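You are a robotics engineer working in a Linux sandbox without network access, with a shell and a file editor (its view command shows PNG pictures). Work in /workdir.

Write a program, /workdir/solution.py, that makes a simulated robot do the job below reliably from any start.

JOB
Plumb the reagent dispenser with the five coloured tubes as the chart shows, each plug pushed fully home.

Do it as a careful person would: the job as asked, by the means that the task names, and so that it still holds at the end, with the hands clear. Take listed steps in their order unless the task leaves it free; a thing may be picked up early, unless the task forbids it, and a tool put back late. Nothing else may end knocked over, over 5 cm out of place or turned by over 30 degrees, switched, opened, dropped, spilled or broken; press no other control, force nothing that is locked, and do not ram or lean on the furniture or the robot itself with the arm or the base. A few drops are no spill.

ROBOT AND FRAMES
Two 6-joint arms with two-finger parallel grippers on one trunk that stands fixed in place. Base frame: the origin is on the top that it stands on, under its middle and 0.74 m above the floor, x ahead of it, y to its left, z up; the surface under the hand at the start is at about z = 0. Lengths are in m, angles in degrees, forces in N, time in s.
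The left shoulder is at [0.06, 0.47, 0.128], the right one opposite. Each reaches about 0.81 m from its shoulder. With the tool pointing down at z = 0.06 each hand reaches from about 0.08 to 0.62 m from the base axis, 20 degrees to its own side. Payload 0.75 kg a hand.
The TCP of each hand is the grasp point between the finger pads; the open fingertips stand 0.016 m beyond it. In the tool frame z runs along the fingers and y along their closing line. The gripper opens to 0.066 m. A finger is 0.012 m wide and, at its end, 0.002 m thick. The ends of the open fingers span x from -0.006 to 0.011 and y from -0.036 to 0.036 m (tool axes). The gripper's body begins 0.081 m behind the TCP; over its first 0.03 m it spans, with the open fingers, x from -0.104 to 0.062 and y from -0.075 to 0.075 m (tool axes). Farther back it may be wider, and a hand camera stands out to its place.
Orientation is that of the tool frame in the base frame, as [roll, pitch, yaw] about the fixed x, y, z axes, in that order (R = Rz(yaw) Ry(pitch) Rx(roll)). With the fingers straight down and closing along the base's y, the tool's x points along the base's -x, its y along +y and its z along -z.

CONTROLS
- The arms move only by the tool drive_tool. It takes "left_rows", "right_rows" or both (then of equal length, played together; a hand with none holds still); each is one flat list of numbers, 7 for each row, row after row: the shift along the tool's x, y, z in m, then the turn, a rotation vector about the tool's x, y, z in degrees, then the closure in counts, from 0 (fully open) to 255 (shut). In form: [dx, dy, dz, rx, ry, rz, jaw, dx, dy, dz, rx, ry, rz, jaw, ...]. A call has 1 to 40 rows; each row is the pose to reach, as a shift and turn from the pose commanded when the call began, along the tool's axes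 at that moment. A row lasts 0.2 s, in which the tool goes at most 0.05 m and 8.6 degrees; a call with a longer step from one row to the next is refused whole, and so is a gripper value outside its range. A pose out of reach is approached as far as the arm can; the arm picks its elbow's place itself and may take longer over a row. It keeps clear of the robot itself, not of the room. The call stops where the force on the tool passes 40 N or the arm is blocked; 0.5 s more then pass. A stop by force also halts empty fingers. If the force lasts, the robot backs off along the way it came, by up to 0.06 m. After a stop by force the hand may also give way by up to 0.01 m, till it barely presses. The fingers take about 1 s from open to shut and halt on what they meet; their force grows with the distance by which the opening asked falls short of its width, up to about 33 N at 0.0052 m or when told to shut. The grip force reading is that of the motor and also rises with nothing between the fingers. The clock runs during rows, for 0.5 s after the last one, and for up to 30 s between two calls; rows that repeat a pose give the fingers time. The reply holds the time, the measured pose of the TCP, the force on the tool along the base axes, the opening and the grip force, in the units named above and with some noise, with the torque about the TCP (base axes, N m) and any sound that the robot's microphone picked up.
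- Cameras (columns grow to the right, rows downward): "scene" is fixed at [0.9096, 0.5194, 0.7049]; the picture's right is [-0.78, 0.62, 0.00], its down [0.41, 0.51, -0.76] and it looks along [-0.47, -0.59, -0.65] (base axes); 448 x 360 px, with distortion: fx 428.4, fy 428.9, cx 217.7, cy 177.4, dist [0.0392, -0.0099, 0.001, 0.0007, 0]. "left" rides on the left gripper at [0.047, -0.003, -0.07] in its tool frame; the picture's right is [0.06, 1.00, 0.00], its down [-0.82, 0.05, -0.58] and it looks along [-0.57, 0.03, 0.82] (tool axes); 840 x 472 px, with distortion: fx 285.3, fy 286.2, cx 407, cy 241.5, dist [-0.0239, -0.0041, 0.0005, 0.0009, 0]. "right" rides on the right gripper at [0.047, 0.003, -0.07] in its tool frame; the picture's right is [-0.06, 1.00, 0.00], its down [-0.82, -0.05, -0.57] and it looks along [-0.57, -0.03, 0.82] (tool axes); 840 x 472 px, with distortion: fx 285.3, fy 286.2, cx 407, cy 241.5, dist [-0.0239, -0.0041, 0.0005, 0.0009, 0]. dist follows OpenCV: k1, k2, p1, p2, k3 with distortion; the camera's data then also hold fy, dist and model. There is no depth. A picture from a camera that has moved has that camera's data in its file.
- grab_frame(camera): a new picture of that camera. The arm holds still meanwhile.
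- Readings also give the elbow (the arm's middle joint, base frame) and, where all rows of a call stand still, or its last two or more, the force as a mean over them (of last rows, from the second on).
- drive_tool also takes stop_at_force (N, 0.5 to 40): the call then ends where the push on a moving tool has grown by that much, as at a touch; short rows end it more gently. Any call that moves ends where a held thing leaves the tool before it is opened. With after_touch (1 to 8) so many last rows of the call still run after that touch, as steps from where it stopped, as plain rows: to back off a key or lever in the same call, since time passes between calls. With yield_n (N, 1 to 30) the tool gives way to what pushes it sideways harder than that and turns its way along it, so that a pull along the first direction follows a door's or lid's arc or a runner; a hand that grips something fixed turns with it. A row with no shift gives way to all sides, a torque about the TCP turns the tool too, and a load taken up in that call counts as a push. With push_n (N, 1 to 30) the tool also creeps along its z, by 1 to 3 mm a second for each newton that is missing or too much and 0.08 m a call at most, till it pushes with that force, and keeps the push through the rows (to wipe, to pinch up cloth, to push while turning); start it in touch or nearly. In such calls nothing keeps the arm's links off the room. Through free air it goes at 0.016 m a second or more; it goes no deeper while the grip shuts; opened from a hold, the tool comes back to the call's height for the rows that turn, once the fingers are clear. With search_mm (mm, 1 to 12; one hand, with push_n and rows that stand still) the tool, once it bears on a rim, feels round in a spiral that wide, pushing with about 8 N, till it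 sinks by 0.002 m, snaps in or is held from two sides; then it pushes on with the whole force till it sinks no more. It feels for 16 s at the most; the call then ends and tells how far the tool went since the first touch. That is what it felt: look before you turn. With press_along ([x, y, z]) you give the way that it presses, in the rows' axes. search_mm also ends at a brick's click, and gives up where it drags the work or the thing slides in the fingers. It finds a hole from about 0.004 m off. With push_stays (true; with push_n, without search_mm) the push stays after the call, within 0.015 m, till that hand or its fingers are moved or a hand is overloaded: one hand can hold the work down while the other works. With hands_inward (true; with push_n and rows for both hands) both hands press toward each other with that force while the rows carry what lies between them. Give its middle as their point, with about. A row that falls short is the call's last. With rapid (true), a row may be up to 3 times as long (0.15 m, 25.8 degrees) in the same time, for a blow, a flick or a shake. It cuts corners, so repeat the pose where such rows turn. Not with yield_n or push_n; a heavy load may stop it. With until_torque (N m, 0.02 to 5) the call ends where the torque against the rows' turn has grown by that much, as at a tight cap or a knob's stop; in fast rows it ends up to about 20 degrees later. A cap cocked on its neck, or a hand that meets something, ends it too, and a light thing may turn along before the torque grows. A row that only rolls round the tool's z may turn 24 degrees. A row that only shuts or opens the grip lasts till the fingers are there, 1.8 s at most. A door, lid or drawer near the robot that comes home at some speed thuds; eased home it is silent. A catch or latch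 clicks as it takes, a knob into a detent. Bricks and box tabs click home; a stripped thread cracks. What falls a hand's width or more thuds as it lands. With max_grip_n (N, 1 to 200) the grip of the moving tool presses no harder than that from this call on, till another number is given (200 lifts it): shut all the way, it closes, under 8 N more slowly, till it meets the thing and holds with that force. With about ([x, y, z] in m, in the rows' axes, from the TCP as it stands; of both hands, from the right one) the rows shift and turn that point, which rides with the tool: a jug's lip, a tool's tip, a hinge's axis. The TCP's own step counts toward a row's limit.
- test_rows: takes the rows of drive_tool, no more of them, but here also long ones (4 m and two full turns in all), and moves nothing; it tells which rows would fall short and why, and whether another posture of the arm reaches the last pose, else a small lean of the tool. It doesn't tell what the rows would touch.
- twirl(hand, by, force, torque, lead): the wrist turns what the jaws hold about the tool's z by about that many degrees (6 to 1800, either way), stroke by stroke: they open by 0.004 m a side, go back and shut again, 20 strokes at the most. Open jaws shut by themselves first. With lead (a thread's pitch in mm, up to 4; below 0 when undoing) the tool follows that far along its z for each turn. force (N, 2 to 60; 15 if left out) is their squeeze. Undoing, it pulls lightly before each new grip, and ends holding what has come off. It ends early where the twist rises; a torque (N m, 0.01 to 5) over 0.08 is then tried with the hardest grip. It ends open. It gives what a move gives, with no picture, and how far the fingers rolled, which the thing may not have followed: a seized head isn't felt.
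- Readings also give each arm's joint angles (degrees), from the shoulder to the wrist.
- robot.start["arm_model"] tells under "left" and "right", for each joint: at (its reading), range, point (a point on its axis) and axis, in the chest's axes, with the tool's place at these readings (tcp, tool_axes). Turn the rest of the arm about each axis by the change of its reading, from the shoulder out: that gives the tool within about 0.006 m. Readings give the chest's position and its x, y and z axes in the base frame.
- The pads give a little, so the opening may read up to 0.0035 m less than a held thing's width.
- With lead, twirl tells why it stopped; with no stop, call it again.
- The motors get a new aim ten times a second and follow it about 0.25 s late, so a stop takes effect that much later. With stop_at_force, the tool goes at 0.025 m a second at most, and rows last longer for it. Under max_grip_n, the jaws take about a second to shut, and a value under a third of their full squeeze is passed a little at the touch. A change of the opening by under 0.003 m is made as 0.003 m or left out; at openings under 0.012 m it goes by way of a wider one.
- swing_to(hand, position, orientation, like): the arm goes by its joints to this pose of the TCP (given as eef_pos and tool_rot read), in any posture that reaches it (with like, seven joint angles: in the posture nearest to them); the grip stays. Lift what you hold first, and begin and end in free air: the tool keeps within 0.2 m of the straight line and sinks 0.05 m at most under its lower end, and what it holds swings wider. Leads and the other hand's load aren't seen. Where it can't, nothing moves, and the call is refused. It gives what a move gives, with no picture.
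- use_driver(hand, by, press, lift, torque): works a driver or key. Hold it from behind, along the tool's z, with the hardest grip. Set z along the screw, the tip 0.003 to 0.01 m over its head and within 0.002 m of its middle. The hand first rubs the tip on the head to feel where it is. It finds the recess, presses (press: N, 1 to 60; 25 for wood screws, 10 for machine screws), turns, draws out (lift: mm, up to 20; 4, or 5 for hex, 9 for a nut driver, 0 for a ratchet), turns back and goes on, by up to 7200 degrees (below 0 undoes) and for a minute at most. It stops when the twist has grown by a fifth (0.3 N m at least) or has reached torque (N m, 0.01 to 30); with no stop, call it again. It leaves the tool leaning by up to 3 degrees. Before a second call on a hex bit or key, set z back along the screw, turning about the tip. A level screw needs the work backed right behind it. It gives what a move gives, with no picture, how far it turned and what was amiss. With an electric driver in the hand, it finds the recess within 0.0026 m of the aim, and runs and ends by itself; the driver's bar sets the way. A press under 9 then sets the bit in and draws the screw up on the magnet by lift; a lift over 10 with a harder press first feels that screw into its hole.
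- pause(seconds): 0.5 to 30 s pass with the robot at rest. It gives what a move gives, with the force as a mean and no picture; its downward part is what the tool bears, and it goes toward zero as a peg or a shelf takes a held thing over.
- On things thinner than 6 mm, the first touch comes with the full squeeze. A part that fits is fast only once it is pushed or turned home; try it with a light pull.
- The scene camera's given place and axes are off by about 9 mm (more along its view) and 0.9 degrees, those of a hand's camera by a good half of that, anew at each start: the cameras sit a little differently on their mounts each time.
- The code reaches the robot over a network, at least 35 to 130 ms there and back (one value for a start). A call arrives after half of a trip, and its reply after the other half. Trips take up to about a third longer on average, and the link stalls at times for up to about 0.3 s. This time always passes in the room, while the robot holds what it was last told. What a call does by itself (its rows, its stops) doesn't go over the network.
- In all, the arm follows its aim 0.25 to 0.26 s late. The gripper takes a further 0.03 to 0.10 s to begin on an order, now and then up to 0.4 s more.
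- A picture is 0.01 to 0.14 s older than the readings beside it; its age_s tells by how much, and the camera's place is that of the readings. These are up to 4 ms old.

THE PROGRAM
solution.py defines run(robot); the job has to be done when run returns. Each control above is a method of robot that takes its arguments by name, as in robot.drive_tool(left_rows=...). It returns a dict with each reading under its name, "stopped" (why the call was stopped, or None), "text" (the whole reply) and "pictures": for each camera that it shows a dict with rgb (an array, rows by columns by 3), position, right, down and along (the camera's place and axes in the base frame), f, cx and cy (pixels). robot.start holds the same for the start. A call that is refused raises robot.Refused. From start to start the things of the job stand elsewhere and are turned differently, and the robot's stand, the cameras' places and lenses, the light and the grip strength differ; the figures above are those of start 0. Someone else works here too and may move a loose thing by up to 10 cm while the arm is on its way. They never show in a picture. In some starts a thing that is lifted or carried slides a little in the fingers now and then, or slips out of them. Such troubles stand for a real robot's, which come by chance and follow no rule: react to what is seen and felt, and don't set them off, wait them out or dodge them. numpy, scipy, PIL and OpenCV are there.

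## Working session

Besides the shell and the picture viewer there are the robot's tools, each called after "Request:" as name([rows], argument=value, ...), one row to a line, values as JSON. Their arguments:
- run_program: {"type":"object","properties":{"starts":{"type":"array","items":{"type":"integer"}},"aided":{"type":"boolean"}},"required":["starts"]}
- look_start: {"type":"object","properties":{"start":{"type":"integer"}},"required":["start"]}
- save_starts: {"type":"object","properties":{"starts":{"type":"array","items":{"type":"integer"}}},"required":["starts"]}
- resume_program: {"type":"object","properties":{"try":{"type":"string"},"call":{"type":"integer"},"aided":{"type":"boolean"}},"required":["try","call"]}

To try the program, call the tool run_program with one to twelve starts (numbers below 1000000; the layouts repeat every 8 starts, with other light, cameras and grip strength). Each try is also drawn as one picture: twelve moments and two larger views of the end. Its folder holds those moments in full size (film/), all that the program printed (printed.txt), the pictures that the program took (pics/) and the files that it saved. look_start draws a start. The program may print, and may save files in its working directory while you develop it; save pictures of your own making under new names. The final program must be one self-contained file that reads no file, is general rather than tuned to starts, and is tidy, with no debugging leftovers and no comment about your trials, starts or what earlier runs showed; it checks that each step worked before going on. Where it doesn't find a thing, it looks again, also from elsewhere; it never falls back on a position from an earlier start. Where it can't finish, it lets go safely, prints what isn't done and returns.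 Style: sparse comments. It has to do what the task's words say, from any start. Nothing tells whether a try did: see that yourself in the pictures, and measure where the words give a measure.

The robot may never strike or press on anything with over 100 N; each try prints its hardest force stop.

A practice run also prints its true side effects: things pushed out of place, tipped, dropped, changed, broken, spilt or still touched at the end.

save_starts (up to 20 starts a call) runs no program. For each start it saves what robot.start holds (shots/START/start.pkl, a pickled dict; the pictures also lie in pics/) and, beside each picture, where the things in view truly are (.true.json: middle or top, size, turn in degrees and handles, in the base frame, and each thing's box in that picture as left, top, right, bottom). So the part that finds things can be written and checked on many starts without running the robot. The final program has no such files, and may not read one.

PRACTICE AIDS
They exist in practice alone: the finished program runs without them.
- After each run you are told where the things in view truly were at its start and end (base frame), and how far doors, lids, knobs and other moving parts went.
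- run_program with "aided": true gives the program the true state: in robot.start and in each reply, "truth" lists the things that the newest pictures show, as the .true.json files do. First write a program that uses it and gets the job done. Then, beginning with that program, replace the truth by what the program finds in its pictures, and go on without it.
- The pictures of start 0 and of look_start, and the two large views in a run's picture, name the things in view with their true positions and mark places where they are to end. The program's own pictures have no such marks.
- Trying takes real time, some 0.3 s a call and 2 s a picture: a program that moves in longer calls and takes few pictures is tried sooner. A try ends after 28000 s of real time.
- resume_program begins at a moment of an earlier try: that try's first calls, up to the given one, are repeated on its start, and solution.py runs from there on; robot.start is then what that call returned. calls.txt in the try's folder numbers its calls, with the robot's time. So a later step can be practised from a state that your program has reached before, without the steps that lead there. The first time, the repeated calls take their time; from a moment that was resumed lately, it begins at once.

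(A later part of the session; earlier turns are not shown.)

```bash
cd /workdir && cat src/p1_geom.py src/p2_model.py src/p6_room.py
```

```text
"""Plumbs the reagent dispenser: five tubes, ten plugs, each pushed home and checked by eye."""
import collections
import contextlib
import copy
import functools
import itertools

import cv2
import numpy as np
from scipy import ndimage
from scipy.optimize import least_squares
from scipy.spatial.distance import cdist
from scipy.spatial.transform import Rotation

UP = np.array([0.0, 0.0, 1.0])
SIDES = ("left", "right")


# ---------------------------------------------------------------- geometry

def unit(v):
    v = np.asarray(v, float)
    return v / np.maximum(np.linalg.norm(v, axis=-1, keepdims=True), 1e-12)


def norm(v):
    return np.linalg.norm(v, axis=-1)


def turn(vector):
    return Rotation.from_rotvec(vector).as_matrix()


def turn_vector(matrix):
    return Rotation.from_matrix(matrix).as_rotvec()


def about(axis, degrees):
    a = np.radians(degrees)
    i, j = (axis + 1) % 3, (axis + 2) % 3
    m = np.zeros(np.shape(a) + (3, 3))
    m[..., axis, axis] = 1
    m[..., i, i] = m[..., j, j] = np.cos(a)
    m[..., j, i] = np.sin(a)
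    m[..., i, j] = -np.sin(a)
    return m


def rx(degrees):
    return about(0, degrees)


def ry(degrees):
    return about(1, degrees)


def rz(degrees):
    return about(2, degrees)


def apply(matrix, v):
    return np.einsum("...ij,...j->...i", matrix, v)


def heading(v):
    return np.degrees(np.arctan2(v[..., 1], v[..., 0]))


def level(degrees):
    return rz(degrees)[..., 0]


def wrap(degrees):
    return (degrees + 180) % 360 - 180


def angle(a, b):
    return np.degrees(np.arccos(np.clip(np.sum(unit(a) * unit(b), -1), -1, 1)))


def orthonormal(matrix):
    u, _, v = np.linalg.svd(matrix)
    return u @ v


def grid(**ranges):
    mesh = np.meshgrid(*ranges.values(), indexing="ij")
    return {name: m.ravel().astype(float) for name, m in zip(ranges, mesh)}


def dense(corners, step):
    """The corners with even steps of at most this size between them."""
    return np.concatenate([corners[:1]] + [np.linspace(a, b, int(np.abs(b - a).max() / step) + 2)[1:] for a, b in zip(corners, corners[1:])])


def spaced(points, least):
    """The points, less each that is nearer than this to one kept before it."""
    kept = []
    for point in points:
        if all(norm(point - other) > least for other in kept):
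            kept.append(point)
    return kept


class Pose:
    """A rigid frame, or an array of them."""

    def __init__(self, p=(0, 0, 0), R=np.eye(3)):
        self.p, self.R = np.asarray(p, float), np.asarray(R, float)

    def __matmul__(self, other):
        return Pose(self.p + apply(self.R, other.p), self.R @ other.R)

    def __getitem__(self, index):
        return Pose(self.p[index], self.R[index])

    def inverse(self):
        back = np.swapaxes(self.R, -1, -2)
        return Pose(-apply(back, self.p), back)

    def out(self, points):
        return self.p + np.asarray(points, float) @ self.R.T

    def into(self, points):
        return (np.asarray(points, float) - self.p) @ self.R

    def shifted(self, v):
        return Pose(self.p + v, self.R)

    def back(self, metres):
        return Pose(self.p - metres * self.R[..., 2], self.R)

    def nudged(self, step):
        return Pose(self.p + step[:3], turn(step[3:6]) @ self.R)

    def step_to(self, other):
        return np.r_[other.p - self.p, turn_vector(other.R @ self.R.T)]

    def line_to(self, other, shift=0.01, degrees=3.0):
        step = self.step_to(other)
        count = int(np.ceil(max(norm(step[:3]) / shift, np.degrees(norm(step[3:])) / degrees, 1)))
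        part = np.arange(1, count + 1)[:, None] / count
        return Pose(self.p + part * step[:3], turn(part * step[3:]) @ self.R)


class Box:
    def __init__(self, x, y, z, frame=Pose()):
        self.lo, self.hi = np.array([x, y, z], float).T
        self.frame = frame

    def placed(self, frame):
        return Box(*zip(self.lo, self.hi), frame @ self.frame)

    def distance(self, points):
        d = np.abs(self.frame.into(points) - (self.lo + self.hi) / 2) - (self.hi - self.lo) / 2
        return norm(np.maximum(d, 0)) + np.minimum(d.max(-1), 0)

    def hides(self, eye, points):
        o = self.frame.into(eye)
        d = self.frame.into(points) - o
        d = np.where(np.abs(d) < 1e-9, 1e-9, d)
        a, b = (self.lo + 5e-4 - o) / d, (self.hi - 5e-4 - o) / d
        near, far = np.minimum(a, b).max(-1), np.maximum(a, b).min(-1)
        return (near < far) & (near < 1) & (far > 0)


class Post:
    """A cylinder along the z axis of its frame."""

    def __init__(self, xy, radius, z, frame=Pose()):
        self.xy, self.radius, self.z, self.frame = np.array(xy, float), radius, np.array(z, float), frame

    def placed(self, frame):
        return Post(self.xy, self.radius, self.z, frame @ self.frame)

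    def distance(self, points):
        p = self.frame.into(points)
        side = norm(p[..., :2] - self.xy) - self.radius
        end = np.maximum(self.z[0] - p[..., 2], p[..., 2] - self.z[1])
        return np.hypot(np.maximum(side, 0), np.maximum(end, 0)) + np.minimum(np.maximum(side, end), 0)

    def hides(self, eye, points):
        o = self.frame.into(eye)
        d = self.frame.into(points) - o
        off = o[:2] - self.xy
        a = np.maximum(np.sum(d[..., :2] ** 2, -1), 1e-12)
        b = d[..., :2] @ off
        disc = b * b - a * (off @ off - (self.radius - 3e-4) ** 2)
        root = np.sqrt(np.maximum(disc, 0))
        dz = np.where(np.abs(d[..., 2]) < 1e-9, 1e-9, d[..., 2])
        t0, t1 = (self.z[0] + 3e-4 - o[2]) / dz, (self.z[1] - 3e-4 - o[2]) / dz
        near = np.maximum((-b - root) / a, np.minimum(t0, t1))
        far = np.minimum((-b + root) / a, np.maximum(t0, t1))
        return (disc > 0) & (near < far) & (near < 1) & (far > 0)


class Cord:
    """A thin line, given as points along it."""

    def __init__(self, points):
        self.points = points

    def distance(self, points):
        return cdist(np.reshape(points, (-1, 3)), self.points).min(1).reshape(np.shape(points)[:-1])


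class Group:
    """Solids inside a box; far from the box, only the box is measured."""

    def __init__(self, box, solids):
        self.box, self.solids = box, solids

    def distance(self, points):
        d = np.array(self.box.distance(points))
        near = d < 0.085
        d[near] = distance_to(self.solids, points[near])
        return d


def distance_to(solids, points):
    d = np.full(np.shape(points)[:-1], 1.0)
    for solid in solids:
        d = np.minimum(d, solid.distance(points))
    return d


def hidden_by(solids, eye, points):
    hidden = np.zeros(np.shape(points)[:-1], bool)
    for solid in solids:
        hidden |= solid.hides(eye, points)
    return hidden


# ---------------------------------------------------------------- arm geometry

UPPER_ARM = np.array([0.0596, 0.0, 0.3])
FOREARM = 0.3
LONGEST_REACH = 0.6045
HAND = 0.2
REAL_JOINTS = [0, 1, 3, 4, 5, 6]
STIFFNESS = np.array([75.0, 170.0, 220.0, 42.0, 52.0, 9.0])
FULL_GAP = 0.066


class Chain:
    """Kinematics of one arm, for arrays of postures; only the wrist-bent-down branch is used."""

    def __init__(self, start, side):
        model = start["arm_model"][side]
        self.sign = np.sign(model["axis"][0][2])
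        self.shoulder = Pose(np.array(model["point"][1]) + start["chest position"])
        self.offsets = np.zeros(6)
        self.low, self.high = np.array(model["range"])[REAL_JOINTS].T + [[4.0], [-4.0]]
        self.low[2], self.low[4] = 20.0, 10.0

    def changed(self, shoulder, offsets):
        other = copy.copy(self)
        other.shoulder, other.offsets = shoulder, offsets
        return other

    def links(self, q):
        q = q + self.offsets
        upper = self.shoulder.R @ rz(self.sign * q[..., 0]) @ ry(q[..., 1])
        fore = upper @ ry(q[..., 2])
        R = fore @ rz(self.sign * q[..., 3]) @ ry(q[..., 4]) @ rz(self.sign * q[..., 5])
        elbow = self.shoulder.p + upper @ UPPER_ARM
        wrist = elbow + FOREARM * fore[..., 2]
        return upper, elbow, wrist, Pose(wrist + HAND * R[..., 2], R)

    def tool(self, q):
        return self.links(q)[-1]

    def solve(self, pose):
        """Joint angles for the pose(s); NaN where out of reach."""
        pose = self.shoulder.inverse() @ pose
        w = pose.p - HAND * pose.R[..., 2]
        upper = norm(UPPER_ARM)
        crank = np.degrees(np.arctan2(UPPER_ARM[0], UPPER_ARM[2]))
        cosine = (np.sum(w * w, -1) - upper ** 2 - FOREARM ** 2) / (2 * upper * FOREARM)
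        bend = np.arccos(np.where(np.abs(cosine) < 1, cosine, np.nan))
        lean = np.arctan2(norm(w[..., :2]), w[..., 2]) - np.arctan2(FOREARM * np.sin(bend), upper + FOREARM * np.cos(bend))
        lean, bend = np.degrees(lean) - crank, np.degrees(bend) + crank
        m = np.swapaxes(rz(heading(w)) @ ry(lean + bend), -1, -2) @ pose.R
        return np.stack([self.sign * heading(w), lean, bend,
                         self.sign * np.degrees(np.arctan2(m[..., 1, 2], m[..., 0, 2])),
                         np.degrees(np.arccos(np.clip(m[..., 2, 2], -1, 1))),
                         self.sign * np.degrees(np.arctan2(m[..., 2, 1], -m[..., 2, 0]))], -1) - self.offsets

    def slack(self, q):
        """Degrees to the nearest joint limit; a wrist near full reach or near the shoulder's axis counts as near a limit."""
        wrist = self.shoulder.into(self.links(q)[2])
        out = np.sum(wrist * level(self.sign * q[..., 0]), -1)
        reach = 400 * np.minimum(LONGEST_REACH - norm(wrist), out - 0.06)
        return np.nan_to_num(np.minimum(np.minimum(q - self.low, self.high - q).min(-1), reach), nan=-180.0)

    def spheres(self, q, gap):
        """Centres and radii of spheres that cover the arm, without the fingertips."""
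        upper, elbow, wrist, tool = self.links(q)
        hand, radii = hand_spheres(gap)
        hand = tool.p[..., None, :] + hand @ np.swapaxes(tool.R, -1, -2)
        fore = wrist[..., None, :] + np.linspace(0, 1, 9)[:, None] * (elbow - wrist)[..., None, :]
        rod = self.shoulder.p + np.linspace(0.12, 0.3, 6)[:, None] * upper[..., None, :, 2]
        return np.concatenate([hand, fore, rod], -2), np.r_[radii, [0.04] * 7, 0.05, 0.055, [0.03] * 5, 0.045]

    def slop(self, q):
        """Where the joints come to rest beyond their aim: the sag, and the half width of the friction's dead band."""
        tool = self.tool(q)
        lever = norm((tool.p - 0.1 * tool.R[..., 2] - self.shoulder.p)[..., None, :2])
        sag = np.array([0, 0, 0.53, 0, 0.1, 0]) + lever * [0, 2.15, 0, 0, 0, 0]
        return sag, np.array([0.27, 0, 0.42, 0.17, 0.12, 0.28]) + lever * [0, 1.35, 0, 0, 0, 0]

    def give(self, q, point, force):
        """How far the aims must lead the soft joints for this point of the tool to exert the force."""
        moved = (self.tool(q + 0.01 * np.eye(6)) @ Pose(point)).p - self.tool(q).out(point)
        return np.degrees(moved @ force / np.radians(0.01) / STIFFNESS)


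def hand_spheres(gap):
    parts = []
    for s in (-1, 1):
        for x, y, z, r in ((0.006, 0.008, -0.012, 0.008), (0.009, 0.012, -0.027, 0.011),
                           (0.014, 0.016, -0.043, 0.012), (0.012, 0.016, -0.06, 0.013)):
            parts += [(t * x, s * (gap / 2 + y), z, r) for t in (-1, 1)]
        parts += [(t * 0.016, s * y, -0.084, 0.013) for t in (-1, 1) for y in (0.012, 0.039, 0.066)]
        parts += [(x, s * 0.015, z, 0.015) for x, z in ((-0.092, -0.107), (-0.07, -0.118))]
    parts += [(0.048, 0, -0.081, 0.014), (-0.045, 0, -0.125, 0.015)]
    parts += [(0, 0, z, 0.036) for z in (-0.115, -0.145, -0.172)]
    parts = np.array(parts)
    return parts[:, :3], parts[:, 3]


# ---------------------------------------------------------------- the things, in their own frames

# Dispenser frame: on the table under the row of ports, x to its front, y from the bottles to the nozzle.
PORTS = {"bottle A": (-0.293, 0.119), "bottle B": (-0.225, 0.119), "bottle C": (-0.157, 0.119),
         "valve 1": (-0.072, 0.060), "valve 2": (-0.036, 0.060), "valve 3": (0.0, 0.060), "valve OUT": (0.036, 0.060),
         "pump IN": (0.102, 0.072), "pump OUT": (0.142, 0.072), "nozzle": (0.222, 0.106)}
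COLLAR_RADIUS, COLLAR_HEIGHT, BORE_RADIUS = 0.0095, 0.0055, 0.0033
CAP_RADIUS, CAP_Z = 0.0204, (0.098, 0.1125)
PLATE = Box((-0.045, 0.045), (-0.36, 0.284), (0, 0.005))
VALVE = Box((-0.0305, 0.0305), (-0.0925, 0.056), (0.005, 0.053))
PUMP = Box((-0.0303, 0.0303), (0.08, 0.1643), (0.005, 0.0652))
RACK = Box((-0.03, 0.03), (-0.338, -0.112), (0.005, 0.097))
NOZZLE_HEAD = Box((-0.037, 0.021), (0.202, 0.242), (0.085, 0.1))
NOZZLE_STAND = Box((-0.037, 0.018), (0.206, 0.238), (0.005, 0.085))
CAPS = [Post((0, y), CAP_RADIUS, CAP_Z) for name, (y, _) in PORTS.items() if name.startswith("bottle")]
COLLARS = [Post((0, y), COLLAR_RADIUS, (z - COLLAR_HEIGHT, z)) for y, z in PORTS.values()]
DISPENSER = [PLATE, VALVE, PUMP, RACK, NOZZLE_HEAD, NOZZLE_STAND] + CAPS + COLLARS
BENCH = Box((-0.15, 0.4), (-0.6, 0.6), (-0.1, 0.3))
MAST = Post((0, 0), 0.05, (0, 1.0))

# Chart frame: on the table under the middle of the board's front edge; the print is placed across and up the board.
COLOURS = ("red", "yellow", "blue", "green", "orange")
CHART_FACE = Pose(R=ry(-30))
CHART = [Box((-0.012, 0), (-0.21, 0.21), (0, 0.305), CHART_FACE), Box((-0.195, -0.12), (-0.21, 0.21), (0, 0.2))]
KEY_ACROSS, KEY_UP = -0.176, (0.121, 0.0975, 0.074, 0.0505, 0.027)
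DOTS_ACROSS, DOTS_UP = np.array([-0.1765, -0.1345, -0.0925, -0.046, -0.0125, 0.021, 0.0545, 0.097, 0.131, 0.1795]), 0.191

# Plug frame: in the middle of the hexagonal body, z toward the nose, y through two corners of the hexagon.
BODY_HALF, BODY_RADIUS, BODY_FLAT = 0.011, 0.0081, 0.007
NOSE = Post((0, 0), 0.0026, (BODY_HALF, 0.021))
SLEEVE = Post((0, 0), 0.0033, (-0.019, -BODY_HALF))
TUBE_RADIUS, TAIL = 0.002, -0.035 * UP


def stem(port):
    """A seated plug with the start of its tube."""
    y, z = PORTS[port]
    return [Post((0, y), BODY_RADIUS, (0, z + 2 * BODY_HALF)), Post((0, y), SLEEVE.radius, (0, z + 0.04))]


def mouth(port):
    return np.array([0, *PORTS[port]])


# ---------------------------------------------------------------- keeping clear

TABLE, WALL = Box((-2, 2), (-2, 2), (-1, 0)), Box((-2, 2), (0.61, 2), (-1, 2))
HULL = Box((-0.045, 0.045), (-0.36, 0.284), (0, 0.16))
BEHIND = [Box((-0.06, 0), (-0.25, 0.36), (0, 0.305), CHART_FACE.shifted([-0.07, 0, 0]))]
CELL, CELL_COUNTS, FIRST_CELL = 0.006, (71, 141, 61), np.array([-0.21, -0.45, 0])
CELLS = FIRST_CELL + CELL * np.indices(CELL_COUNTS).reshape(3, -1).T
# Ways to leave or reach a pose: back along the fingers, up, and out toward the open table.
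DETOURS = ((0, 0, 0), (0, 0.05, 0), (0.06, 0.03, 0), (0, 0.1, 0), (0.06, 0.1, 0), (0, 0.16, 0), (0, 0.22, 0), (0, 0.03, 0.08), (0, 0.14, 0.08))


def in_sight(view, points, screens, reach=0.45):
    seen = view.shows(view.project(points), 4) & (norm(points - view.pose.p) < reach)
    seen[seen] = ~hidden_by(screens, view.pose.p, points[seen])
    return seen


class Thicket:
    """The cells in which the fitted tubes may be: all that they can reach, less those that pictures show to be empty."""

    def __init__(self):
        self.cells, self.field = {}, None

    def span(self, colour, ends, length):
        cells = CELLS[norm(CELLS - ends[0]) + norm(CELLS - ends[1]) < length]
        self.cells[colour], self.field = cells[distance_to(DISPENSER, cells) > 0.003], None

    def drop(self, colour):
        if self.cells.pop(colour, None) is not None:
            self.field = None

    def carve(self, view, screens):
        for colour, cells in self.cells.items():
            bare = sample(view.gaps(colour), view.project(cells)) > 2.5 + 0.7 * CELL * view.focal[0] / np.maximum(view.depth(cells), 0.02)
            self.cells[colour], self.field = cells[~(bare & in_sight(view, cells, screens))], None

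    def distance(self, points):
        if self.field is None:
            empty = np.ones(CELL_COUNTS, bool)
            for cells in self.cells.values():
                empty[tuple(np.round((cells - FIRST_CELL) / CELL).astype(int).T)] = False
            self.field = np.float32(empty if empty.all() else CELL * ndimage.distance_transform_edt(empty))
        index = (np.nan_to_num(points).reshape(-1, 3) - FIRST_CELL) / CELL
        return ndimage.map_coordinates(self.field, index.T, order=1, cval=1.0).reshape(np.shape(points)[:-1])


class Room:
    """What the arms have to keep clear of, in the dispenser's frame."""

    def __init__(self, arms):
        self.arms, self.chart, self.plugged, self.hanging = arms, BEHIND, {}, []
        self.thicket, self.random = Thicket(), np.random.default_rng(0)

    def other(self, arm):
        return self.arms[arm is self.arms[0]]

    @property
    def base(self):
        """The robot's base frame."""
        arm = max(self.arms, key=lambda a: len(a.sightings))
        return arm.chain.shoulder @ arm.nominal.shoulder.inverse()

    def solids(self, plugged=None):
        stems = [part for port in (self.plugged if plugged is None else plugged) for part in stem(port)]
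        return [Group(HULL, DISPENSER + stems), TABLE, WALL, MAST.placed(self.base)] + self.chart + self.hanging

    def screens(self):
        return DISPENSER + [part for port in self.plugged for part in stem(port)] + self.chart + [MAST.placed(self.base)]

    def on_bench(self, place):
        return (BENCH.distance(place) < 0) & (distance_to(DISPENSER[1:6], place) > 0.003) & (distance_to(CAPS + self.chart, place) > (0.006 if place[2] < 0.012 else 0.012))

    def spheres(self, arm, q, gap=None, tips=True):
        gap = arm.gap if gap is None else gap
        centres, radii = arm.chain.spheres(q, gap)
        if not tips:
            return centres, radii
        ends = [[0.0025, s * (gap / 2 + 0.003), 0.011] for s in (-1, 1)]
        if arm.held:
            ends += list(arm.held.frame.out([0.016 * UP, 0 * UP]))
        tool = arm.chain.tool(q)
        ends = tool.p[..., None, :] + np.array(ends) @ np.swapaxes(tool.R, -1, -2)
        return np.concatenate([centres, ends], -2), np.r_[radii, [0.007] * ends.shape[-2]]

    def free(self, arm, q, solids=None, **hand):
        """The least distance from the arm in these postures to the solids."""
        centres, radii = self.spheres(arm, q, **hand)
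        return (distance_to(self.solids() if solids is None else solids, centres) - radii).min(-1)

    def brush(self, arm, q, margin=0.008, **hand):
        """How deep each of the arm's spheres reaches into the fitted tubes; these give way, but may catch on it."""
        centres, radii = self.spheres(arm, q, **hand)
        return np.maximum(radii + margin - self.thicket.distance(centres), 0)

    def apart(self, arm, q, theirs=None, **hand):
        """The least distance between the arm in these postures and the other one, less a margin."""
        other = self.other(arm)
        (a, ra), (b, rb) = self.spheres(arm, q, **hand), self.spheres(other, other.q if theirs is None else theirs)
        squares = np.sum(a * a, -1)[..., None] + np.sum(b * b, -1)[..., None, :] - 2 * a @ np.swapaxes(b, -1, -2)
        return (np.sqrt(np.maximum(squares, 0)) - ra[:, None] - rb).min((-1, -2)) - 0.01

    def clearance(self, arm, q, **hand):
        return np.minimum(self.free(arm, q, **hand), self.apart(arm, q, **hand))

    def route(self, goals, margin=0.02, leeway=None, effort=400, most_drag=0.0005):
        """A clear path (rows x arms x joints) to the goals (arm: posture), or None; `leeway` must stay positive on it too."""
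        arms = list(goals)
        ends = np.array([[arm.q for arm in arms], list(goals.values())])
        solids = self.solids()

        def distances(path):
            between = self.apart(arms[0], path[:, 0], path[:, 1] if len(arms) > 1 else None)
            return np.stack([self.free(arm, path[:, k], solids) for k, arm in enumerate(arms)] + [between], 1)

        def beside(end, back, up, out):
            return np.array([arm.chain.solve(arm.chain.tool(q).back(back).shifted([out, 0, up])) for arm, q in zip(arms, ends[end])])

        def faults(corners):
            """How far the path falls short of being clear, and how far it drags the arms through the tubes."""
            if np.isnan(corners).any():
                return np.inf, np.inf
            path = dense(corners, 3.0)
            places = [arm.chain.tool(path[:, k]).p for k, arm in enumerate(arms)]
            gone = np.stack([norm(p[:, None] - p[[0, -1]]) for p in places], -1)
            gone = np.concatenate([gone, gone.max(-1, keepdims=True)], -1)
            spare = [distances(path) - np.minimum(margin, (at_ends - 0.003 + 0.2 * gone).min(1))]
            spare += [0.002 * (arm.chain.slack(path[:, k]) - min(arm.chain.slack(ends[:, k]).min(), 0) + 1) for k, arm in enumerate(arms)]
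            spare += [leeway(dict(zip(arms, np.swapaxes(path, 0, 1))))] if leeway else []
            depths = np.hstack([self.brush(arm, path[:, k], 0.012) for k, arm in enumerate(arms)])
            steps = np.hstack([norm(np.gradient(self.spheres(arm, path[:, k])[0], axis=0)) for k, arm in enumerate(arms)])
            drag, inside = np.sum(depths * steps), np.maximum(depths - 0.012, 0)
            spare += [10 * (most_drag + 0.05 * inside[[0, -1]].sum() - np.sum(inside * steps))]
            return sum(np.maximum(-part, 0).sum() for part in spare), drag and drag + 1e-6 * np.abs(np.diff(path, axis=0)).sum()

        at_ends, best, corners = distances(ends), (np.inf, np.inf), None
        if not at_ends[1].min() > -0.003:
            return None
        for a, b in sorted(itertools.product(DETOURS, repeat=2), key=np.sum):
            trial = np.array([ends[0], beside(0, a[0], a[1] / 3, a[2]), *np.linspace(beside(0, *a), beside(1, *b), 6),
                              beside(1, b[0], b[1] / 3, b[2]), ends[1]])
            trial = trial[np.r_[True, ~(np.abs(np.diff(trial, axis=0)).max((1, 2)) < 1e-6)]] if np.ptp(ends, axis=0).max() > 0.01 else trial
            if (found := faults(trial)) < best:
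                best, corners = found, trial
            if best == (0, 0):
                break
        for step in range(effort * (corners is not None)):
            if best == (0, 0) or (best[0] == 0 and step > 150):
                break
            bump = np.exp(-((np.arange(len(corners)) - self.random.uniform(1, len(corners) - 2)) / self.random.uniform(0.6, 3)) ** 2)
            bump[[0, -1]] = 0
            push = self.random.normal(size=ends[0].shape) * [1, 1, 1, 2, 2, 2] * self.random.uniform(1, 12)
            trial = corners + bump[:, None, None] * push * (self.random.random(push.shape) < 0.4)
            if (found := faults(trial)) < best:
                best, corners = found, trial
        return corners if best[0] == 0 else None

    def way(self, goals, drags=(0.0005, 0.0015), **options):
        """A route that brushes the fitted tubes no more than it has to."""
        for drag in drags:
            path = self.route(goals, most_drag=drag, **options)
            if path is not None:
                return path
        raise Trouble("no clear way for the arm")

    def go(self, goals, pace=0.035, **options):
        follow(list(goals), self.way(goals, **options), pace)

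    def part(self):
        """Moves the arms apart, where they are so near each other that the robot may hold them still."""
        for arm in self.arms:
            if self.apart(arm, arm.q) < 0.003:
                q = arm.chain.solve(arm.tool.shifted(0.025 * unit(self.random.normal(size=(100, 3)))))
                q = q[(arm.chain.slack(q) > 0) & (self.free(arm, np.nan_to_num(q)) > min(self.free(arm, arm.q), 0.01))]
                if len(q):
                    with contextlib.suppress(Trouble):
                        follow([arm], q[np.argmax(self.apart(arm, q))][None, None])

    def viewpoints(self, arm, target, distances, steepness=(55, 90), headings=(0, 360), count=1500, near=None, rolls=180):
        """Clear postures whose camera sees the target ahead of the fingers, the nearest to `near` or the present one first."""
        draw = self.random.uniform
        sight = (rz(draw(*headings, count)) @ ry(draw(*steepness, count)))[..., 0]
        x = unit(np.cross(np.cross(sight, level(heading(-sight) + draw(-rolls, rolls, count))), sight))
        R = np.stack([x, np.cross(sight, x), sight], -1) @ ry(12)
        eyes = target - sight * draw(*distances, count)[:, None]
        q = arm.chain.solve(Pose(eyes - apply(R, arm.mount.p), R))
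        q = q[(arm.chain.slack(q) > 5) & ~hidden_by(DISPENSER, target + 0.004 * UP, eyes)][:600]
        q = q[(self.clearance(arm, q, gap=FULL_GAP) > 0.03) & ~self.brush(arm, q, 0.015, gap=FULL_GAP).any(-1)] if len(q) else q
        return q[np.argsort(norm((q - (arm.q if near is None else near)) * [2, 2, 2, 1, 1, 0.7]))]
```

```bash
cd /workdir && sed -n 1,330p src/p9_job.py
```

```text
# ---------------------------------------------------------------- the job

PROBES = 0.001 * np.array([(1.3, 0), (2.9, 0), (-0.3, 0), (1.6, 0), (4.2, 0), (-1.6, 0), (1.6, 1.5), (1.6, -1.5), (3.2, 0)])
FORCES = (8, 11, 14, 17, 20, 23, 26)
PLUG_GAP = (0.0115, 0.0175)
CATCHING_GAP = 0.036


class Tube:
    """What is known of one tube; `ports` tells which arm takes which port, in their order."""

    def __init__(self, colour, ports, plugs):
        self.colour, self.ports, self.missed, self.way_back, self.regrips = colour, ports, [], [], 0
        a, b = (mouth(port) for port in ports.values())
        self.middle = (a + b) / 2
        self.place = plugs[0].frame.p if plugs else self.middle * [0, 1, 0] + [0.14, 0, 0]
        self.length = 0.23 + 0.77 * abs(a[1] - b[1])
        self.between_tails, self.tether = self.length - 2 * norm(TAIL), self.length - 0.1

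    def partner(self, port):
        return next(other for other in self.ports.values() if other != port)

    def arm_for(self, port):
        return next(arm for arm, own in self.ports.items() if own == port)


class Job:
    def __init__(self, robot):
        self.link = Link(robot)
        self.arms = [Arm(self.link, side) for side in SIDES]
        self.room = Room(self.arms)
        self.survey, self.planner = Survey(self.link, self.room), Planner(self.room)
        self.tubes, self.unsure = [], {}

    # ---- taking hold and letting go

    def grab(self, arm, plug):
        expected = arm.tool.inverse() @ plug.frame
        arm.grip(0)
        if not PLUG_GAP[0] < arm.gap < PLUG_GAP[1]:
            raise Trouble("the fingers did not close on the plug")
        arm.held = Plug(plug.colour, plug_frame(expected.p * [1, 0, 1], expected.R[:, 2] * [1, 0, 1], expected.R[:, 0]))
        arm.leans = [arm.held.lean]

    def close_in(self, arm, plug, frame, grasp, last=0.02):
        """From a stand-off, homes in on the plug by eye and takes it; the last look is from `last` metres back."""
        first = None
        for back in (0.05, 0.02, last, last, last):
            arm.settle((frame @ grasp).back(back), 0.002, 1 if back else 2)
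            before, plug = plug, follow_plug(plug, arm.look())
            if plug is None or (plug.lying and (norm(plug.frame.p - before.frame.p) > 0.009 or angle(plug.axis, before.axis) > 20)):
                raise Trouble("the plug is no longer where it was")
            first = first or plug
            if norm(plug.frame.p - first.frame.p) > 0.035:
                raise Trouble("the plug moves away from the hand")
            frame = plug_frame(plug.frame.p, plug.axis * [1, 1, not plug.lying], frame.R[:, 0])
            if back == last and norm(plug.frame.p - before.frame.p) < 0.004:
                break
        arm.settle(frame @ grasp, tries=2)
        self.grab(arm, plug)

    @staticmethod
    def inspect(arm):
        """Measures how the plug sits in the fingers, unless it is hidden; returns the picture."""
        view, colour = arm.look(), arm.held.colour
        if arm.gap < PLUG_GAP[0]:
            raise Trouble("the plug slipped out of the fingers")
        own = view.at(arm.mount)
        own.mask = np.zeros_like(view.mask)
        fit = fit_held(own, arm.held)
        if fit.match > 0.37:
            # The camera sees the plug side on, so one picture can misjudge its lean.
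            plug = Plug(colour, fit.frame)
            arm.leans = arm.leans[-2:] + [plug.lean]
            arm.held = Plug(colour, refine_plug([own], colour, plug.tipped(np.median(arm.leans)).frame, 0.003, 1, (3, 2, 2), True).frame)
        return view

    def takers(self, tube):
        """The port for which each arm would take a loose plug of the tube."""
        seated = self.seated(tube)
        if not seated:
            return tube.ports
        port = tube.partner(seated[0])
        return {arm: port for arm in self.arms if arm is tube.arm_for(port) or self.planner.seat_room(arm, grasp_pose(), port, seated[0]) > 0.003}

    def suits(self, tube, arm, grasp, well=False):
        """Whether the arm can plug in what it holds with this grasp; `well` asks for about as good a grasp as any."""
        port = self.takers(tube).get(arm)
        if port is None:
            return False
        spare, best = (self.planner.seat_room(arm, one, port, tube.partner(port)) for one in (grasp, grasp_pose()))
        return spare > -0.001 and (not well or (41 < angle(grasp.R[:, 2], UP) < 68 and spare > min(0.002, best - 0.004)))

    def ways_to_pick(self, tube, plugs):
        ways, takers = [], self.takers(tube)
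        for arm, plug in itertools.product(self.arms, plugs):
            others = [Post((0, 0), BODY_RADIUS, (-0.012, 0.02), p.frame) for p in plugs if p is not plug]
            missed = sum(norm(plug.frame.p - place) < 0.015 for place in tube.missed)
            port = takers.get(arm) or next(iter(takers.values()))
            for cost, frame, grasp in self.planner.grasps_for(arm, plug, port, tube.partner(port), others=others)[:8]:
                ways.append((cost + missed * (2 + 2 * self.room.random.random()), arm, plug, frame, grasp))
        return sorted(ways, key=lambda way: way[0])

    def pick(self, tube, choosy=False):
        """Takes a loose plug of the tube; when `choosy`, only if it is soon found and can be gripped well enough to be plugged in."""
        ways, seated = [], self.seated(tube)
        for plugs in itertools.islice(self.survey.search(tube.colour, tube.place), 4 if choosy else None):
            if seated and plugs:
                plugs = plugs[:1]
                self.room.thicket.span(tube.colour, [seat_frame(seated[0], 0).out(TAIL), plugs[0].frame.out(TAIL)], tube.between_tails)
                for view in self.survey.views:
                    self.room.thicket.carve(view, self.room.screens())
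            if ways := self.ways_to_pick(tube, plugs):
                break
        ways = [way for way in ways if not choosy or self.suits(tube, way[1], way[-1])]
        for _, arm, plug, frame, grasp in ways[:4]:
            self.survey.make_way(arm)
            path = self.room.route({arm: arm.chain.solve((frame @ grasp).back(0.05))})
            if path is not None:
                break
        else:
            raise Trouble("no loose plug within reach")
        self.room.thicket.drop(tube.colour)
        tube.place = plug.frame.p
        tube.missed.append(plug.frame.p)
        sides = finger_room(frame, [other for other in plugs if other is not plug]) if grasp.R[1, 1] ** 2 > 0.99 else (OPEN / 2,) * 2
        arm.grip(sum(sides))
        follow([arm], path)
        self.close_in(arm, plug, frame, grasp.shifted([0, (sides[1] - sides[0]) / 2, 0]))
        tube.missed.pop()
        arm.slide(arm.tool.back(0.02).shifted(0.02 * UP))
        self.inspect(arm)

    def reins(self, tube, arm):
        """A test for paths of the arm that keeps the tube slack, where its other end is fixed or held."""
        other = self.room.other(arm)
        ends = [seat_frame(port, 0).out(TAIL) for port in self.seated(tube)] + ([other.tail(other.q)] if other.held else [])
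        if not ends:
            return None
        most = max(tube.tether - 0.015, norm(arm.tail(arm.q) - ends[0]) + 0.004)
        return lambda paths: most - norm(arm.tail(paths[arm]) - ends[0])

    def lay_down(self, tube, arm):
        """Puts the held plug on the table; unless the other hand has the tube too, so that it can be gripped well from there."""
        reins, seated, other = self.reins(tube, arm), self.seated(tube), self.room.other(arm)
        if not reins and arm.tool.p[2] < 0.8 * tube.length:
            with contextlib.suppress(Trouble):
                self.dangle(tube, arm)
        origin = other.tail(other.q) if other.held else mouth(seated[0]) if seated else tube.place
        takers = [] if other.held else self.takers(tube)
        tools = self.planner.resting_poses(arm, takers, origin, (0.55 if reins else 0.9) * tube.length, self.survey.litter)
        slack = (tool for tool in tools if not reins or reins({arm: arm.chain.solve(tool)}) > 0.01)
        for tool in itertools.islice(slack, 10):
            path = self.room.route({arm: arm.chain.solve(tool.shifted(0.03 * UP))}, leeway=reins, effort=150)
            if path is not None:
                break
        else:
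            raise Trouble("no room to lay the plug down")
        follow([arm], path, 0.025)
        arm.settle(tool, 0.002, 2)
        tube.place = arm.tool.out(PAD) * [1, 1, 0]
        self.let_go(arm)
        self.withdraw(arm)

    def hand_over(self, tube, arm):
        """Leaves the tube to the other hand, so that this one can take its plug afresh."""
        tube.regrips += 1
        if tube.way_back:
            path, tube.way_back = np.array(tube.way_back), []
            follow(list(tube.ports), path, 0.025)
        if self.room.other(arm).tool.p[2] - arm.tool.p[2] < 0.6 * tube.length:
            self.lay_down(tube, arm)
        else:
            tube.place = arm.tool.out(PAD)
            tube.missed.append(tube.place)
            self.let_go(arm)

    @staticmethod
    def let_go(arm):
        arm.grip(0.027)
        arm.slide(arm.tool.back(0.035), 0.012)

    def ways_out(self, arm, aside):
        """Paths by which the hand may step aside by so much and draw back, the straightest and clearest first."""
        ways, start = [], arm.tool.shifted(aside * arm.tool.R[:, 1] + 0.6 * abs(aside) * UP)
        for k, (back, up) in enumerate(((0.07, 0), (0.06, 0.025), (0.045, 0.05), (0.03, 0.07), (0, 0.08))):
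            path = np.vstack([arm.chain.solve(line) for line in (arm.tool.line_to(start), start.line_to(start.back(back).shifted(up * UP)))])
            if arm.chain.slack(path).min() > -2 and self.room.clearance(arm, path).min() > min(self.room.clearance(arm, arm.q) - 0.002, 0.005):
                ways.append((0.3 * k + 100 * self.room.brush(arm, path).sum(-1).mean(), path[:, None]))
        return [path for _, path in sorted(ways, key=lambda way: way[0])]

    def withdraw(self, arm):
        """Draws the hand out from under the tube that it has let go of; narrowed fingers shed a loop that lies round one of them."""
        arm.grip(0.008)
        ways = [path for aside in (0, 0.035, -0.035) for path in self.ways_out(arm, aside)[:1]]
        for path in ways:
            with contextlib.suppress(Trouble):
                creep([arm], path)
                return
        if ways:
            raise Trouble("the hand does not come free of the tube")

    def give_way(self, tube, arm):
        """Parks the empty hand without taking it through the tube."""
        ends = [seat_frame(port, 0).out(TAIL) for port in self.seated(tube)] + [other.tail(other.q) for other in self.holders()]
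        if len(ends) == 2:
            self.room.thicket.span(tube.colour, ends, tube.between_tails)
        elif self.holders():
            self.room.thicket.span(tube.colour, [ends[0], tube.place], norm(ends[0] - tube.place) + 0.01)
        try:
            self.survey.park(arm)
        finally:
            if len(self.seated(tube)) < 2:
                self.room.thicket.drop(tube.colour)

    # ---- getting the second plug into the other hand

    def hoist(self, holder, goal):
        """Rises to the goal's height as steeply as it can, so that the tube is not dragged over the others."""
        shoulder = holder.chain.shoulder.p
        for part in (0, 0.25, 0.5, 0.75):
            place = goal.p + (1 - part) * (holder.tool.p - goal.p) * [1, 1, 0]
            q = holder.chain.solve(Pose(place, rz(heading(place - shoulder) - heading(goal.p - shoulder)) @ goal.R))
            able = holder.chain.slack(q) > 0 and self.room.clearance(holder, q) > 0.02
            path = self.room.route({holder: q}, 0.03, effort=0) if able and norm(place - goal.p) > 0.05 else None
            if path is not None:
                follow([holder], path, 0.025)
                return

    def plugging_posture(self, tube, arm):
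        port = tube.ports[arm]
        return arm.chain.solve(self.planner.best_seat(arm, port, grasp_pose(), tube.partner(port))[0] @ grasp_pose())

    def present(self, tube, holder, rotations, offsets):
        """Holds the tube so that its free plug hangs where the other hand can get at it."""
        near = self.plugging_posture(tube, self.room.other(holder))
        for tool, place in self.planner.hanging_holds(holder, rotations, offsets, tube.middle, near, tube.missed)[:6]:
            q = holder.chain.solve(tool)
            if self.room.route({holder: q}, 0.03) is not None:
                if tool.p[2] > holder.tool.p[2] + 0.08:
                    self.hoist(holder, tool)
                self.room.go({holder: q}, 0.025, margin=0.03)
                tube.place = place
                return
        raise Trouble("no room to let the tube hang")

    def dangle(self, tube, holder):
        g = grid(yaw=np.arange(-120, 121, 15), pitch=(-15, 0, 15, 30, 50), roll=np.arange(0, 360, 30))
        rotations = rz(g["yaw"]) @ ry(90 + g["pitch"]) @ rz(g["roll"])
        rotations = rotations[(rotations @ holder.held.axis)[:, 2] > -0.05]
        axes = rotations @ holder.held.axis
        bend = np.radians(angle(axes, UP))[:, None] / 2
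        hang = (0.15 * (1 - np.cos(bend)) - tube.length) * UP - 0.11 * np.sin(bend) * level(heading(axes))
        self.present(tube, holder, rotations, rotations @ holder.held.frame.p + hang)

    def still_view(self, arm, view, colour):
        """Waits till the tube has stopped swinging; returns a picture from where the arm is."""
        for seconds in (0.5, 8, 8, 8, 8):
            self.link.wait(seconds)
            before, view = view, arm.look()
            if np.sum((view.layer(colour) > 0.6) & (before.gaps(colour) > 2.5)) < 25:
                break
        return view

    def spot_hanging(self, tube, catcher, place, near):
        """The plug that hangs near this place, and the course of its tube."""
        holder = self.room.other(catcher)
        top = holder.tail(holder.q)
        tools, cost = self.planner.catch_costs(catcher, place, near)
        best = tools[np.argmin(cost)]
        facing, views = heading(best.R[:, 2]), []
        self.room.hanging = [Post(place[:2], 0.05, (0, top[2]))]
        for wide, rise in ((40, 0), (45, 0), (60, 0), (90, 0.08), (180, 0.08)):
            postures = self.room.viewpoints(catcher, place + rise * UP, (0.2, 0.27), (20, 55), (facing - wide, facing + wide), 4000, catcher.chain.solve(best), wide)
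            eyes = [view.pose.p for view in views] + [9 * UP]
            view = self.survey.view(catcher, postures[cdist((catcher.chain.tool(postures) @ catcher.mount).p, eyes).min(1) > 0.07])
            if view is not None:
                views = views[-2:] + [view if views else self.still_view(catcher, view, tube.colour)]
                for plug in self.survey.plugs_in(views, tube.colour) if views[1:] else []:
                    hangs = norm(plug.frame.p - top) < tube.length and plug.frame.p[2] < top[2] - 0.06
                    if hangs and (rise or norm((plug.frame.p - place)[:2]) < 0.1):
                        self.room.hanging = []
                        return plug, hanging_tube(views, plug, top)
        raise Trouble("the free plug was not found")

    def take_hanging(self, tube, holder, catcher):
        port, near = tube.ports[catcher], self.plugging_posture(tube, catcher)
        for good in (4.5, 7, np.inf):
            plug, cord = self.spot_hanging(tube, catcher, tube.place, near)
            slack_or_taut = Cord(np.vstack([cord.points, np.linspace(plug.frame.out(TAIL), holder.tail(holder.q), 40)]))
            ways = [] if plug.lying else self.planner.grasps_for(catcher, plug, port, tube.partner(port), cord=slack_or_taut, near=near)
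            self.room.hanging = [cord, Post(plug.frame.p[:2], 0.012, (0, plug.frame.p[2]))]
            paths = ((self.room.route({catcher: catcher.chain.solve((frame @ grasp).back(0.05))}), frame, grasp) for cost, frame, grasp in ways[:4] if cost < good)
            if way := next((way for way in paths if way[0] is not None), None):
                break
            if norm((plug.frame.p - holder.tool.p)[:2]) > 0.12:
                raise Trouble("the hanging tube has caught on something")
            turns = rz(np.arange(-45, 46, 15))
            offset = plug.frame.p - holder.tool.p - 0.03 * UP * (plug.frame.p[2] < 0.03)
            self.survey.park(catcher)
            self.room.hanging = []
            self.present(tube, holder, turns @ holder.tool.R, turns @ offset)
        else:
            raise Trouble("the free plug is out of reach")
        path, frame, grasp = way
        catcher.grip(CATCHING_GAP)
        follow([catcher], path)
        try:
            self.close_in(catcher, plug, frame, grasp, last=0)
        except Trouble:
            catcher.grip(CATCHING_GAP)
            catcher.slide(catcher.tool.back(0.05))
            raise

    def catch(self, tube, holder):
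        """Lets the tube hang from one hand and takes its free plug with the other."""
        catcher, tube.way_back = self.room.other(holder), []
        self.give_way(tube, catcher)
        self.dangle(tube, holder)
        try:
            self.take_hanging(tube, holder, catcher)
        except Trouble:
            tube.missed.append(tube.place)
            self.survey.make_way(holder)
            raise
        finally:
            self.room.hanging = []
        for arm in self.arms:
```

```bash
cd /workdir && sed -n 330,640p src/p9_job.py
```

```text
        for arm in self.arms:
            self.inspect(arm)
        tube.tether = max(norm(holder.tail(holder.q) - catcher.tail(catcher.q)), 0.6 * tube.length)

    # ---- plugging in

    def carry(self, tube, first):
        """Takes the first arm's plug over its port, while the other hand follows with its own as near as it may."""
        second, port = self.room.other(first), tube.ports[first]
        later = tube.partner(port)
        seat, _ = self.planner.best_seat(first, port, first.grasp, later, first.q)
        hover = (seat @ first.grasp).shifted(HOVER * UP)
        busy = first.chain.solve(Pose([hover.p + 0.02 * UP, hover.p - HOVER * UP, hover.back(0.06).p], [hover.R] * 3))

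        def reins(limits, paths):
            """The tube stays slack, and leads to neither hand's camera side nor behind it, for it would wind round the hand."""
            span = norm(first.tail(paths[first]) - second.tail(paths[second]))
            spare = [tube.tether + 0.004 - span]
            for arm, other in ((first, second), (second, first)):
                lead = unit((arm.chain.tool(paths[arm]).inverse() @ Pose(other.tail(paths[other]))).p)[:, [0, 2]] * [1, -1]
                most = np.maximum(lead[-1], lead[0] - 4 * (span[0] - span[:, None])) + 0.05
                spare.append(0.1 * (np.maximum(limits, most) - lead).min(1))
            return np.min(spare, 0)

        postures = self.planner.waiting_postures(second, later, port, busy, tube.tether)
        for limits, drag, count in (((0.15, 0.3), 0.0005, 4), ((0.5, 0.35), 0.0005, 4), ((0.5, 0.45), 0.0015, 3), ((1, 1), 0.0015, 5)):
            for q in postures[:count]:
                path = self.room.route({first: busy[0], second: q}, leeway=functools.partial(reins, limits), most_drag=drag)
                if path is not None:
                    creep([first, second], path)
                    tube.way_back[:0] = list(path[::-1])
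                    return seat
        raise Trouble("no clear way to the ports")

    def follow_on(self, tube, arm, port):
        """Takes the second plug of a tube over its port."""
        seat, _ = self.planner.best_seat(arm, port, arm.grasp, tube.partner(port), arm.q)
        creep([arm], self.room.way({arm: arm.chain.solve((seat @ arm.grasp).shifted((HOVER + 0.02) * UP))}, leeway=self.reins(tube, arm)))
        return seat

    def locate(self, arm, port):
        """What has to be put before the arm's poses to make them true near this port."""
        view = self.inspect(arm)
        body = Post((0, 0), BODY_RADIUS + 0.001, (-0.02, BODY_HALF + 0.001))
        nose = Post((0, 0), NOSE.radius + 0.001, (0, NOSE.z[1] + 0.001))
        fit = sight_port(view, port, self.room.plugged, [part.placed(arm.tool @ arm.held.frame) for part in (body, nose)])
        return fit.frame @ view.pose.inverse() if fit.found > 14 else Pose()

    def align(self, arm, port, seat):
        """Brings the plug's nose over the bore by eye; returns the seat and the tool's pose for it, as the arm's readings have them."""
        home = seat @ arm.grasp
        for attempt in range(5):
            arm.settle(home.shifted(HOVER * UP), 0.001, 2)
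            goal = self.locate(arm, port).inverse() @ seat
            tilt = (goal @ arm.grasp).step_to(arm.tool)[3:]
            # The plug has some play between the pads, so the last of its tilt is only halved.
            tip = goal.out(NOSE.z[1] * UP)
            home = Pose(tip, turn(tilt * (0.5 if attempt else 0))) @ (goal @ arm.grasp).shifted(-tip)
            miss = (arm.tool @ arm.held.frame).out(NOSE.z[1] * UP) - tip - HOVER * UP
            if norm(miss) < 0.0035 and norm(tilt) < np.radians(4 + 1.5 * attempt):
                return goal, home
        raise Trouble(f"the plug could not be lined up with {port}")

    @staticmethod
    def height(arm, goal):
        return (arm.tool @ arm.held.frame).p[2] - goal.p[2]

    def find_bore(self, arm, port, seat):
        """Feels for the bore with light pushes till the nose is in it; returns the seat as the arm's own readings have it."""
        for attempt, (ahead, aside) in enumerate(PROBES):
            if attempt % 3 == 0:
                arm.leans = arm.leans[-1:] if attempt else arm.leans
                goal, aligned = self.align(arm, port, seat)
            home = aligned.shifted(goal.R @ [-ahead, aside, 0])
            arm.settle(home.shifted(0.013 * UP), 0.0007, 2)
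            arm.press(home.shifted(0.01 * UP), 1)
            arm.press(home.shifted(0.0085 * UP), 4)
            if 0.0082 < self.height(arm, goal) < 0.0102:
                arm.press(home.shifted(0.0075 * UP), 7)
            if self.height(arm, goal) < 0.0082:
                self.inspect(arm)
                if angle(arm.tool.R @ arm.held.axis, -UP) > 18:
                    raise Trouble("the plug has tipped in the fingers")
                if self.height(arm, goal) < 0.0092:
                    return goal
        raise Trouble(f"the bore of {port} was not found")

    def insert(self, tube, arm, port, seat):
        self.link.heard, tube.place = "", mouth(port) * [0, 1, 0] + [0.06, 0, 0]
        try:
            goal = self.find_bore(arm, port, seat)
        except Trouble:
            arm.slide(arm.tool.shifted(0.02 * UP))
            raise
        self.room.plugged[port], self.unsure[port] = tube.colour, arm
        self.push_home(arm, port, goal, fresh=True)

    def push_home(self, arm, port, goal, fresh=False):
        """Pushes harder and harder, lets go and checks by eye; a plug that is `fresh` in its port has to be heard to snap home."""
        home = goal @ arm.grasp
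        home = home.shifted((arm.tool.p - home.p) * [1, 1, 0])
        try:
            for force in FORCES:
                if "snap" not in self.link.heard and self.height(arm, goal) > -0.004:
                    arm.press(home.shifted(max(self.height(arm, goal) - 0.003, -0.001) * UP), force)
            arm.press(arm.tool, 0)
        finally:
            self.let_go(arm)
        height, _ = self.examine(arm, port)
        self.withdraw(arm)
        snapped = "snap" in self.link.heard
        if not (snapped if height is None else height < PROUD and (snapped or not fresh)):
            raise Trouble(f"the plug in {port} is not home")
        del self.unsure[port]

    def examine(self, arm, port):
        """How far the plug in the port is from home (None if unseen), and the correction for the arm's poses."""
        view = arm.look()
        true = view.at(sight_port(view, port, self.room.plugged, []).frame)
        return standing_height(true, port, self.room.plugged[port]), true.pose @ view.pose.inverse()

    def retake(self, tube, arm, port):
        """Grips the plug that is in the port; returns its seat as the arm's own readings have it."""
        seat, _ = self.planner.best_seat(arm, port, grasp_pose(), tube.partner(port), arm.q)
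        if not self.room.other(arm).held:
            self.survey.make_way(arm)
        arm.grip(0.027)
        self.room.go({arm: arm.chain.solve((seat @ grasp_pose()).back(0.04))})
        height, correction = self.examine(arm, port)
        goal = correction.inverse() @ seat
        plug = Plug(tube.colour, goal.shifted(max(height or 0, 0) * UP))
        arm.settle((plug.frame @ grasp_pose()).back(0.015), 0.002, 1)
        arm.settle(plug.frame @ grasp_pose(), tries=2)
        try:
            self.grab(arm, plug)
        except Trouble:
            if height is None and arm.gap < PLUG_GAP[0]:
                self.forget(port)
            self.let_go(arm)
            raise
        self.link.heard = ""
        return goal

    def forget(self, port):
        del self.room.plugged[port]
        self.unsure.pop(port, None)

    def unplug(self, tube, arm, port):
        if port.startswith("bottle"):
            raise Trouble(f"pulling the plug would lift {port}")
        goal = self.retake(tube, arm, port)
        self.unsure[port], start = arm, arm.tool
        for force in FORCES:
            arm.press(start.shifted((self.height(arm, goal) + 0.003) * UP), -force)
            if self.height(arm, goal) > 0.008:
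                break
        else:
            self.let_go(arm)
            raise Trouble(f"the plug in {port} does not come out")
        self.forget(port)
        arm.slide(start.shifted(0.035 * UP), 0.01)
        self.inspect(arm)

    # ---- the course of the work

    def seated(self, tube):
        return [port for port in tube.ports.values() if port in self.room.plugged]

    def holders(self):
        return [arm for arm in self.arms if arm.held]

    def done(self, tube):
        return all(port in self.room.plugged and port not in self.unsure for port in tube.ports.values())

    def advance(self, tube, stuck):
        """Does the next step for the tube from whatever state it is in; when `stuck` there, goes a step back instead."""
        seated, holders, first = self.seated(tube), self.holders(), next(iter(tube.ports))
        unsure = [port for port in seated if port in self.unsure]
        poor = [arm for arm in holders if stuck or not self.suits(tube, arm, arm.grasp, not seated and tube.regrips < 2)]
        if unsure and not stuck:
            self.push_home(self.unsure[unsure[0]], unsure[0], self.retake(tube, self.unsure[unsure[0]], unsure[0]))
        elif unsure:
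            self.unplug(tube, self.unsure.pop(unsure[0]), unsure[0])
        elif seated and holders:
            self.give_way(tube, self.room.other(holders[0]))
            if poor:
                self.lay_down(tube, holders[0])
            else:
                port = tube.partner(seated[0])
                self.insert(tube, holders[0], port, self.follow_on(tube, holders[0], port))
        elif seated and stuck and not seated[0].startswith("bottle"):
            self.unplug(tube, tube.arm_for(seated[0]), seated[0])
        elif not holders:
            self.pick(tube, choosy=bool(seated) and not seated[0].startswith("bottle"))
        elif len(holders) == 2 and poor:
            self.hand_over(tube, first if stuck and tube.way_back else min(poor, key=lambda arm: arm.tool.p[2]))
        elif len(holders) == 2:
            self.insert(tube, first, tube.ports[first], self.carry(tube, first))
        elif stuck:
            self.lay_down(tube, holders[0])
            tube.missed.append(tube.place + BODY_FLAT * UP)
        else:
            self.catch(tube, holders[0])

    def recover(self, tube):
        """Notes which hands have lost their plugs, and opens them."""
        self.room.hanging = []
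        self.room.part()
        if len(self.seated(tube)) < 2:
            self.room.thicket.drop(tube.colour)
        for arm in self.arms:
            if arm.jaw == 255 and not (arm.held and arm.gap > PLUG_GAP[0]):
                with contextlib.suppress(Trouble):
                    arm.grip(OPEN)

    def plumb(self, tube):
        failures, setbacks, tube.regrips = collections.Counter(), 0, 0
        for _ in range(30):
            if self.done(tube) or setbacks >= 12:
                break
            state = len(self.seated(tube)), len(self.holders()), sum(port in self.unsure for port in tube.ports.values())
            stuck = failures[state] >= (5 if state == (0, 1, 0) else 2)
            try:
                self.advance(tube, stuck)
                failures[state] = 0
            except Trouble as trouble:
                print(f"{tube.colour} tube: {trouble}")
                failures[state], setbacks = 0 if stuck else failures[state] + 1, setbacks + 1
                self.recover(tube)
        self.clear_hands(tube)

    def clear_hands(self, tube):
        for arm in self.holders():
            try:
                self.lay_down(tube, arm)
            except Trouble:
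                with contextlib.suppress(Trouble):
                    arm.grip(OPEN)
        for arm in self.arms + self.arms:
            with contextlib.suppress(Trouble):
                self.give_way(tube, arm)

    def trace(self):
        """Learns anew where the fitted tubes run."""
        for tube in self.tubes:
            self.room.thicket.drop(tube.colour)
            if len(self.seated(tube)) == 2:
                self.room.thicket.span(tube.colour, [seat_frame(port, 0).out(TAIL) for port in self.seated(tube)], tube.between_tails)
        with contextlib.suppress(Trouble):
            self.survey.trace()

    def check_ports(self):
        """Marks as unsure the plugs that aren't seen to be home; it is stricter after a tug."""
        limit, self.link.tugged = CLEARLY_HOME if self.link.tugged else HOME, False
        for port, height in self.survey.gauge().items():
            if height is not None and height > limit:
                self.unsure[port] = next(tube.arm_for(port) for tube in self.tubes if port in tube.ports.values())

    def prepare(self):
        for last in (False, False, True):
            try:
                wanted = self.survey.begin()
                break
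            except Trouble:
                if last:
                    raise
        plugs, stacked = self.survey.find_tubes()
        self.tubes = [Tube(colour, ports, plugs[colour]) for colour, ports in self.planner.schedule(wanted, plugs, stacked)]

    def work(self):
        self.prepare()
        for _ in range(3):
            for tube in self.tubes:
                if not self.done(tube):
                    self.plumb(tube)
                    self.trace()
            self.check_ports()
            if all(self.done(tube) for tube in self.tubes) and not self.link.tugged:
                return

    def retire(self):
        for tube in self.tubes:
            if any(arm.held.colour == tube.colour for arm in self.holders()):
                self.clear_hands(tube)
        for arm in self.arms + self.arms:
            with contextlib.suppress(Trouble):
                self.survey.park(arm)


def run(robot):
    job = Job(robot)
    try:
        job.work()
    except (Trouble, ValueError, IndexError) as trouble:
        print(f"Stopped: {trouble}")
    job.retire()
    missing = [colour for colour in COLOURS if not any(tube.colour == colour and job.done(tube) for tube in job.tubes)]
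    print(f"Not plumbed: {', '.join(missing)}" if missing else "All five tubes are plumbed.")
```

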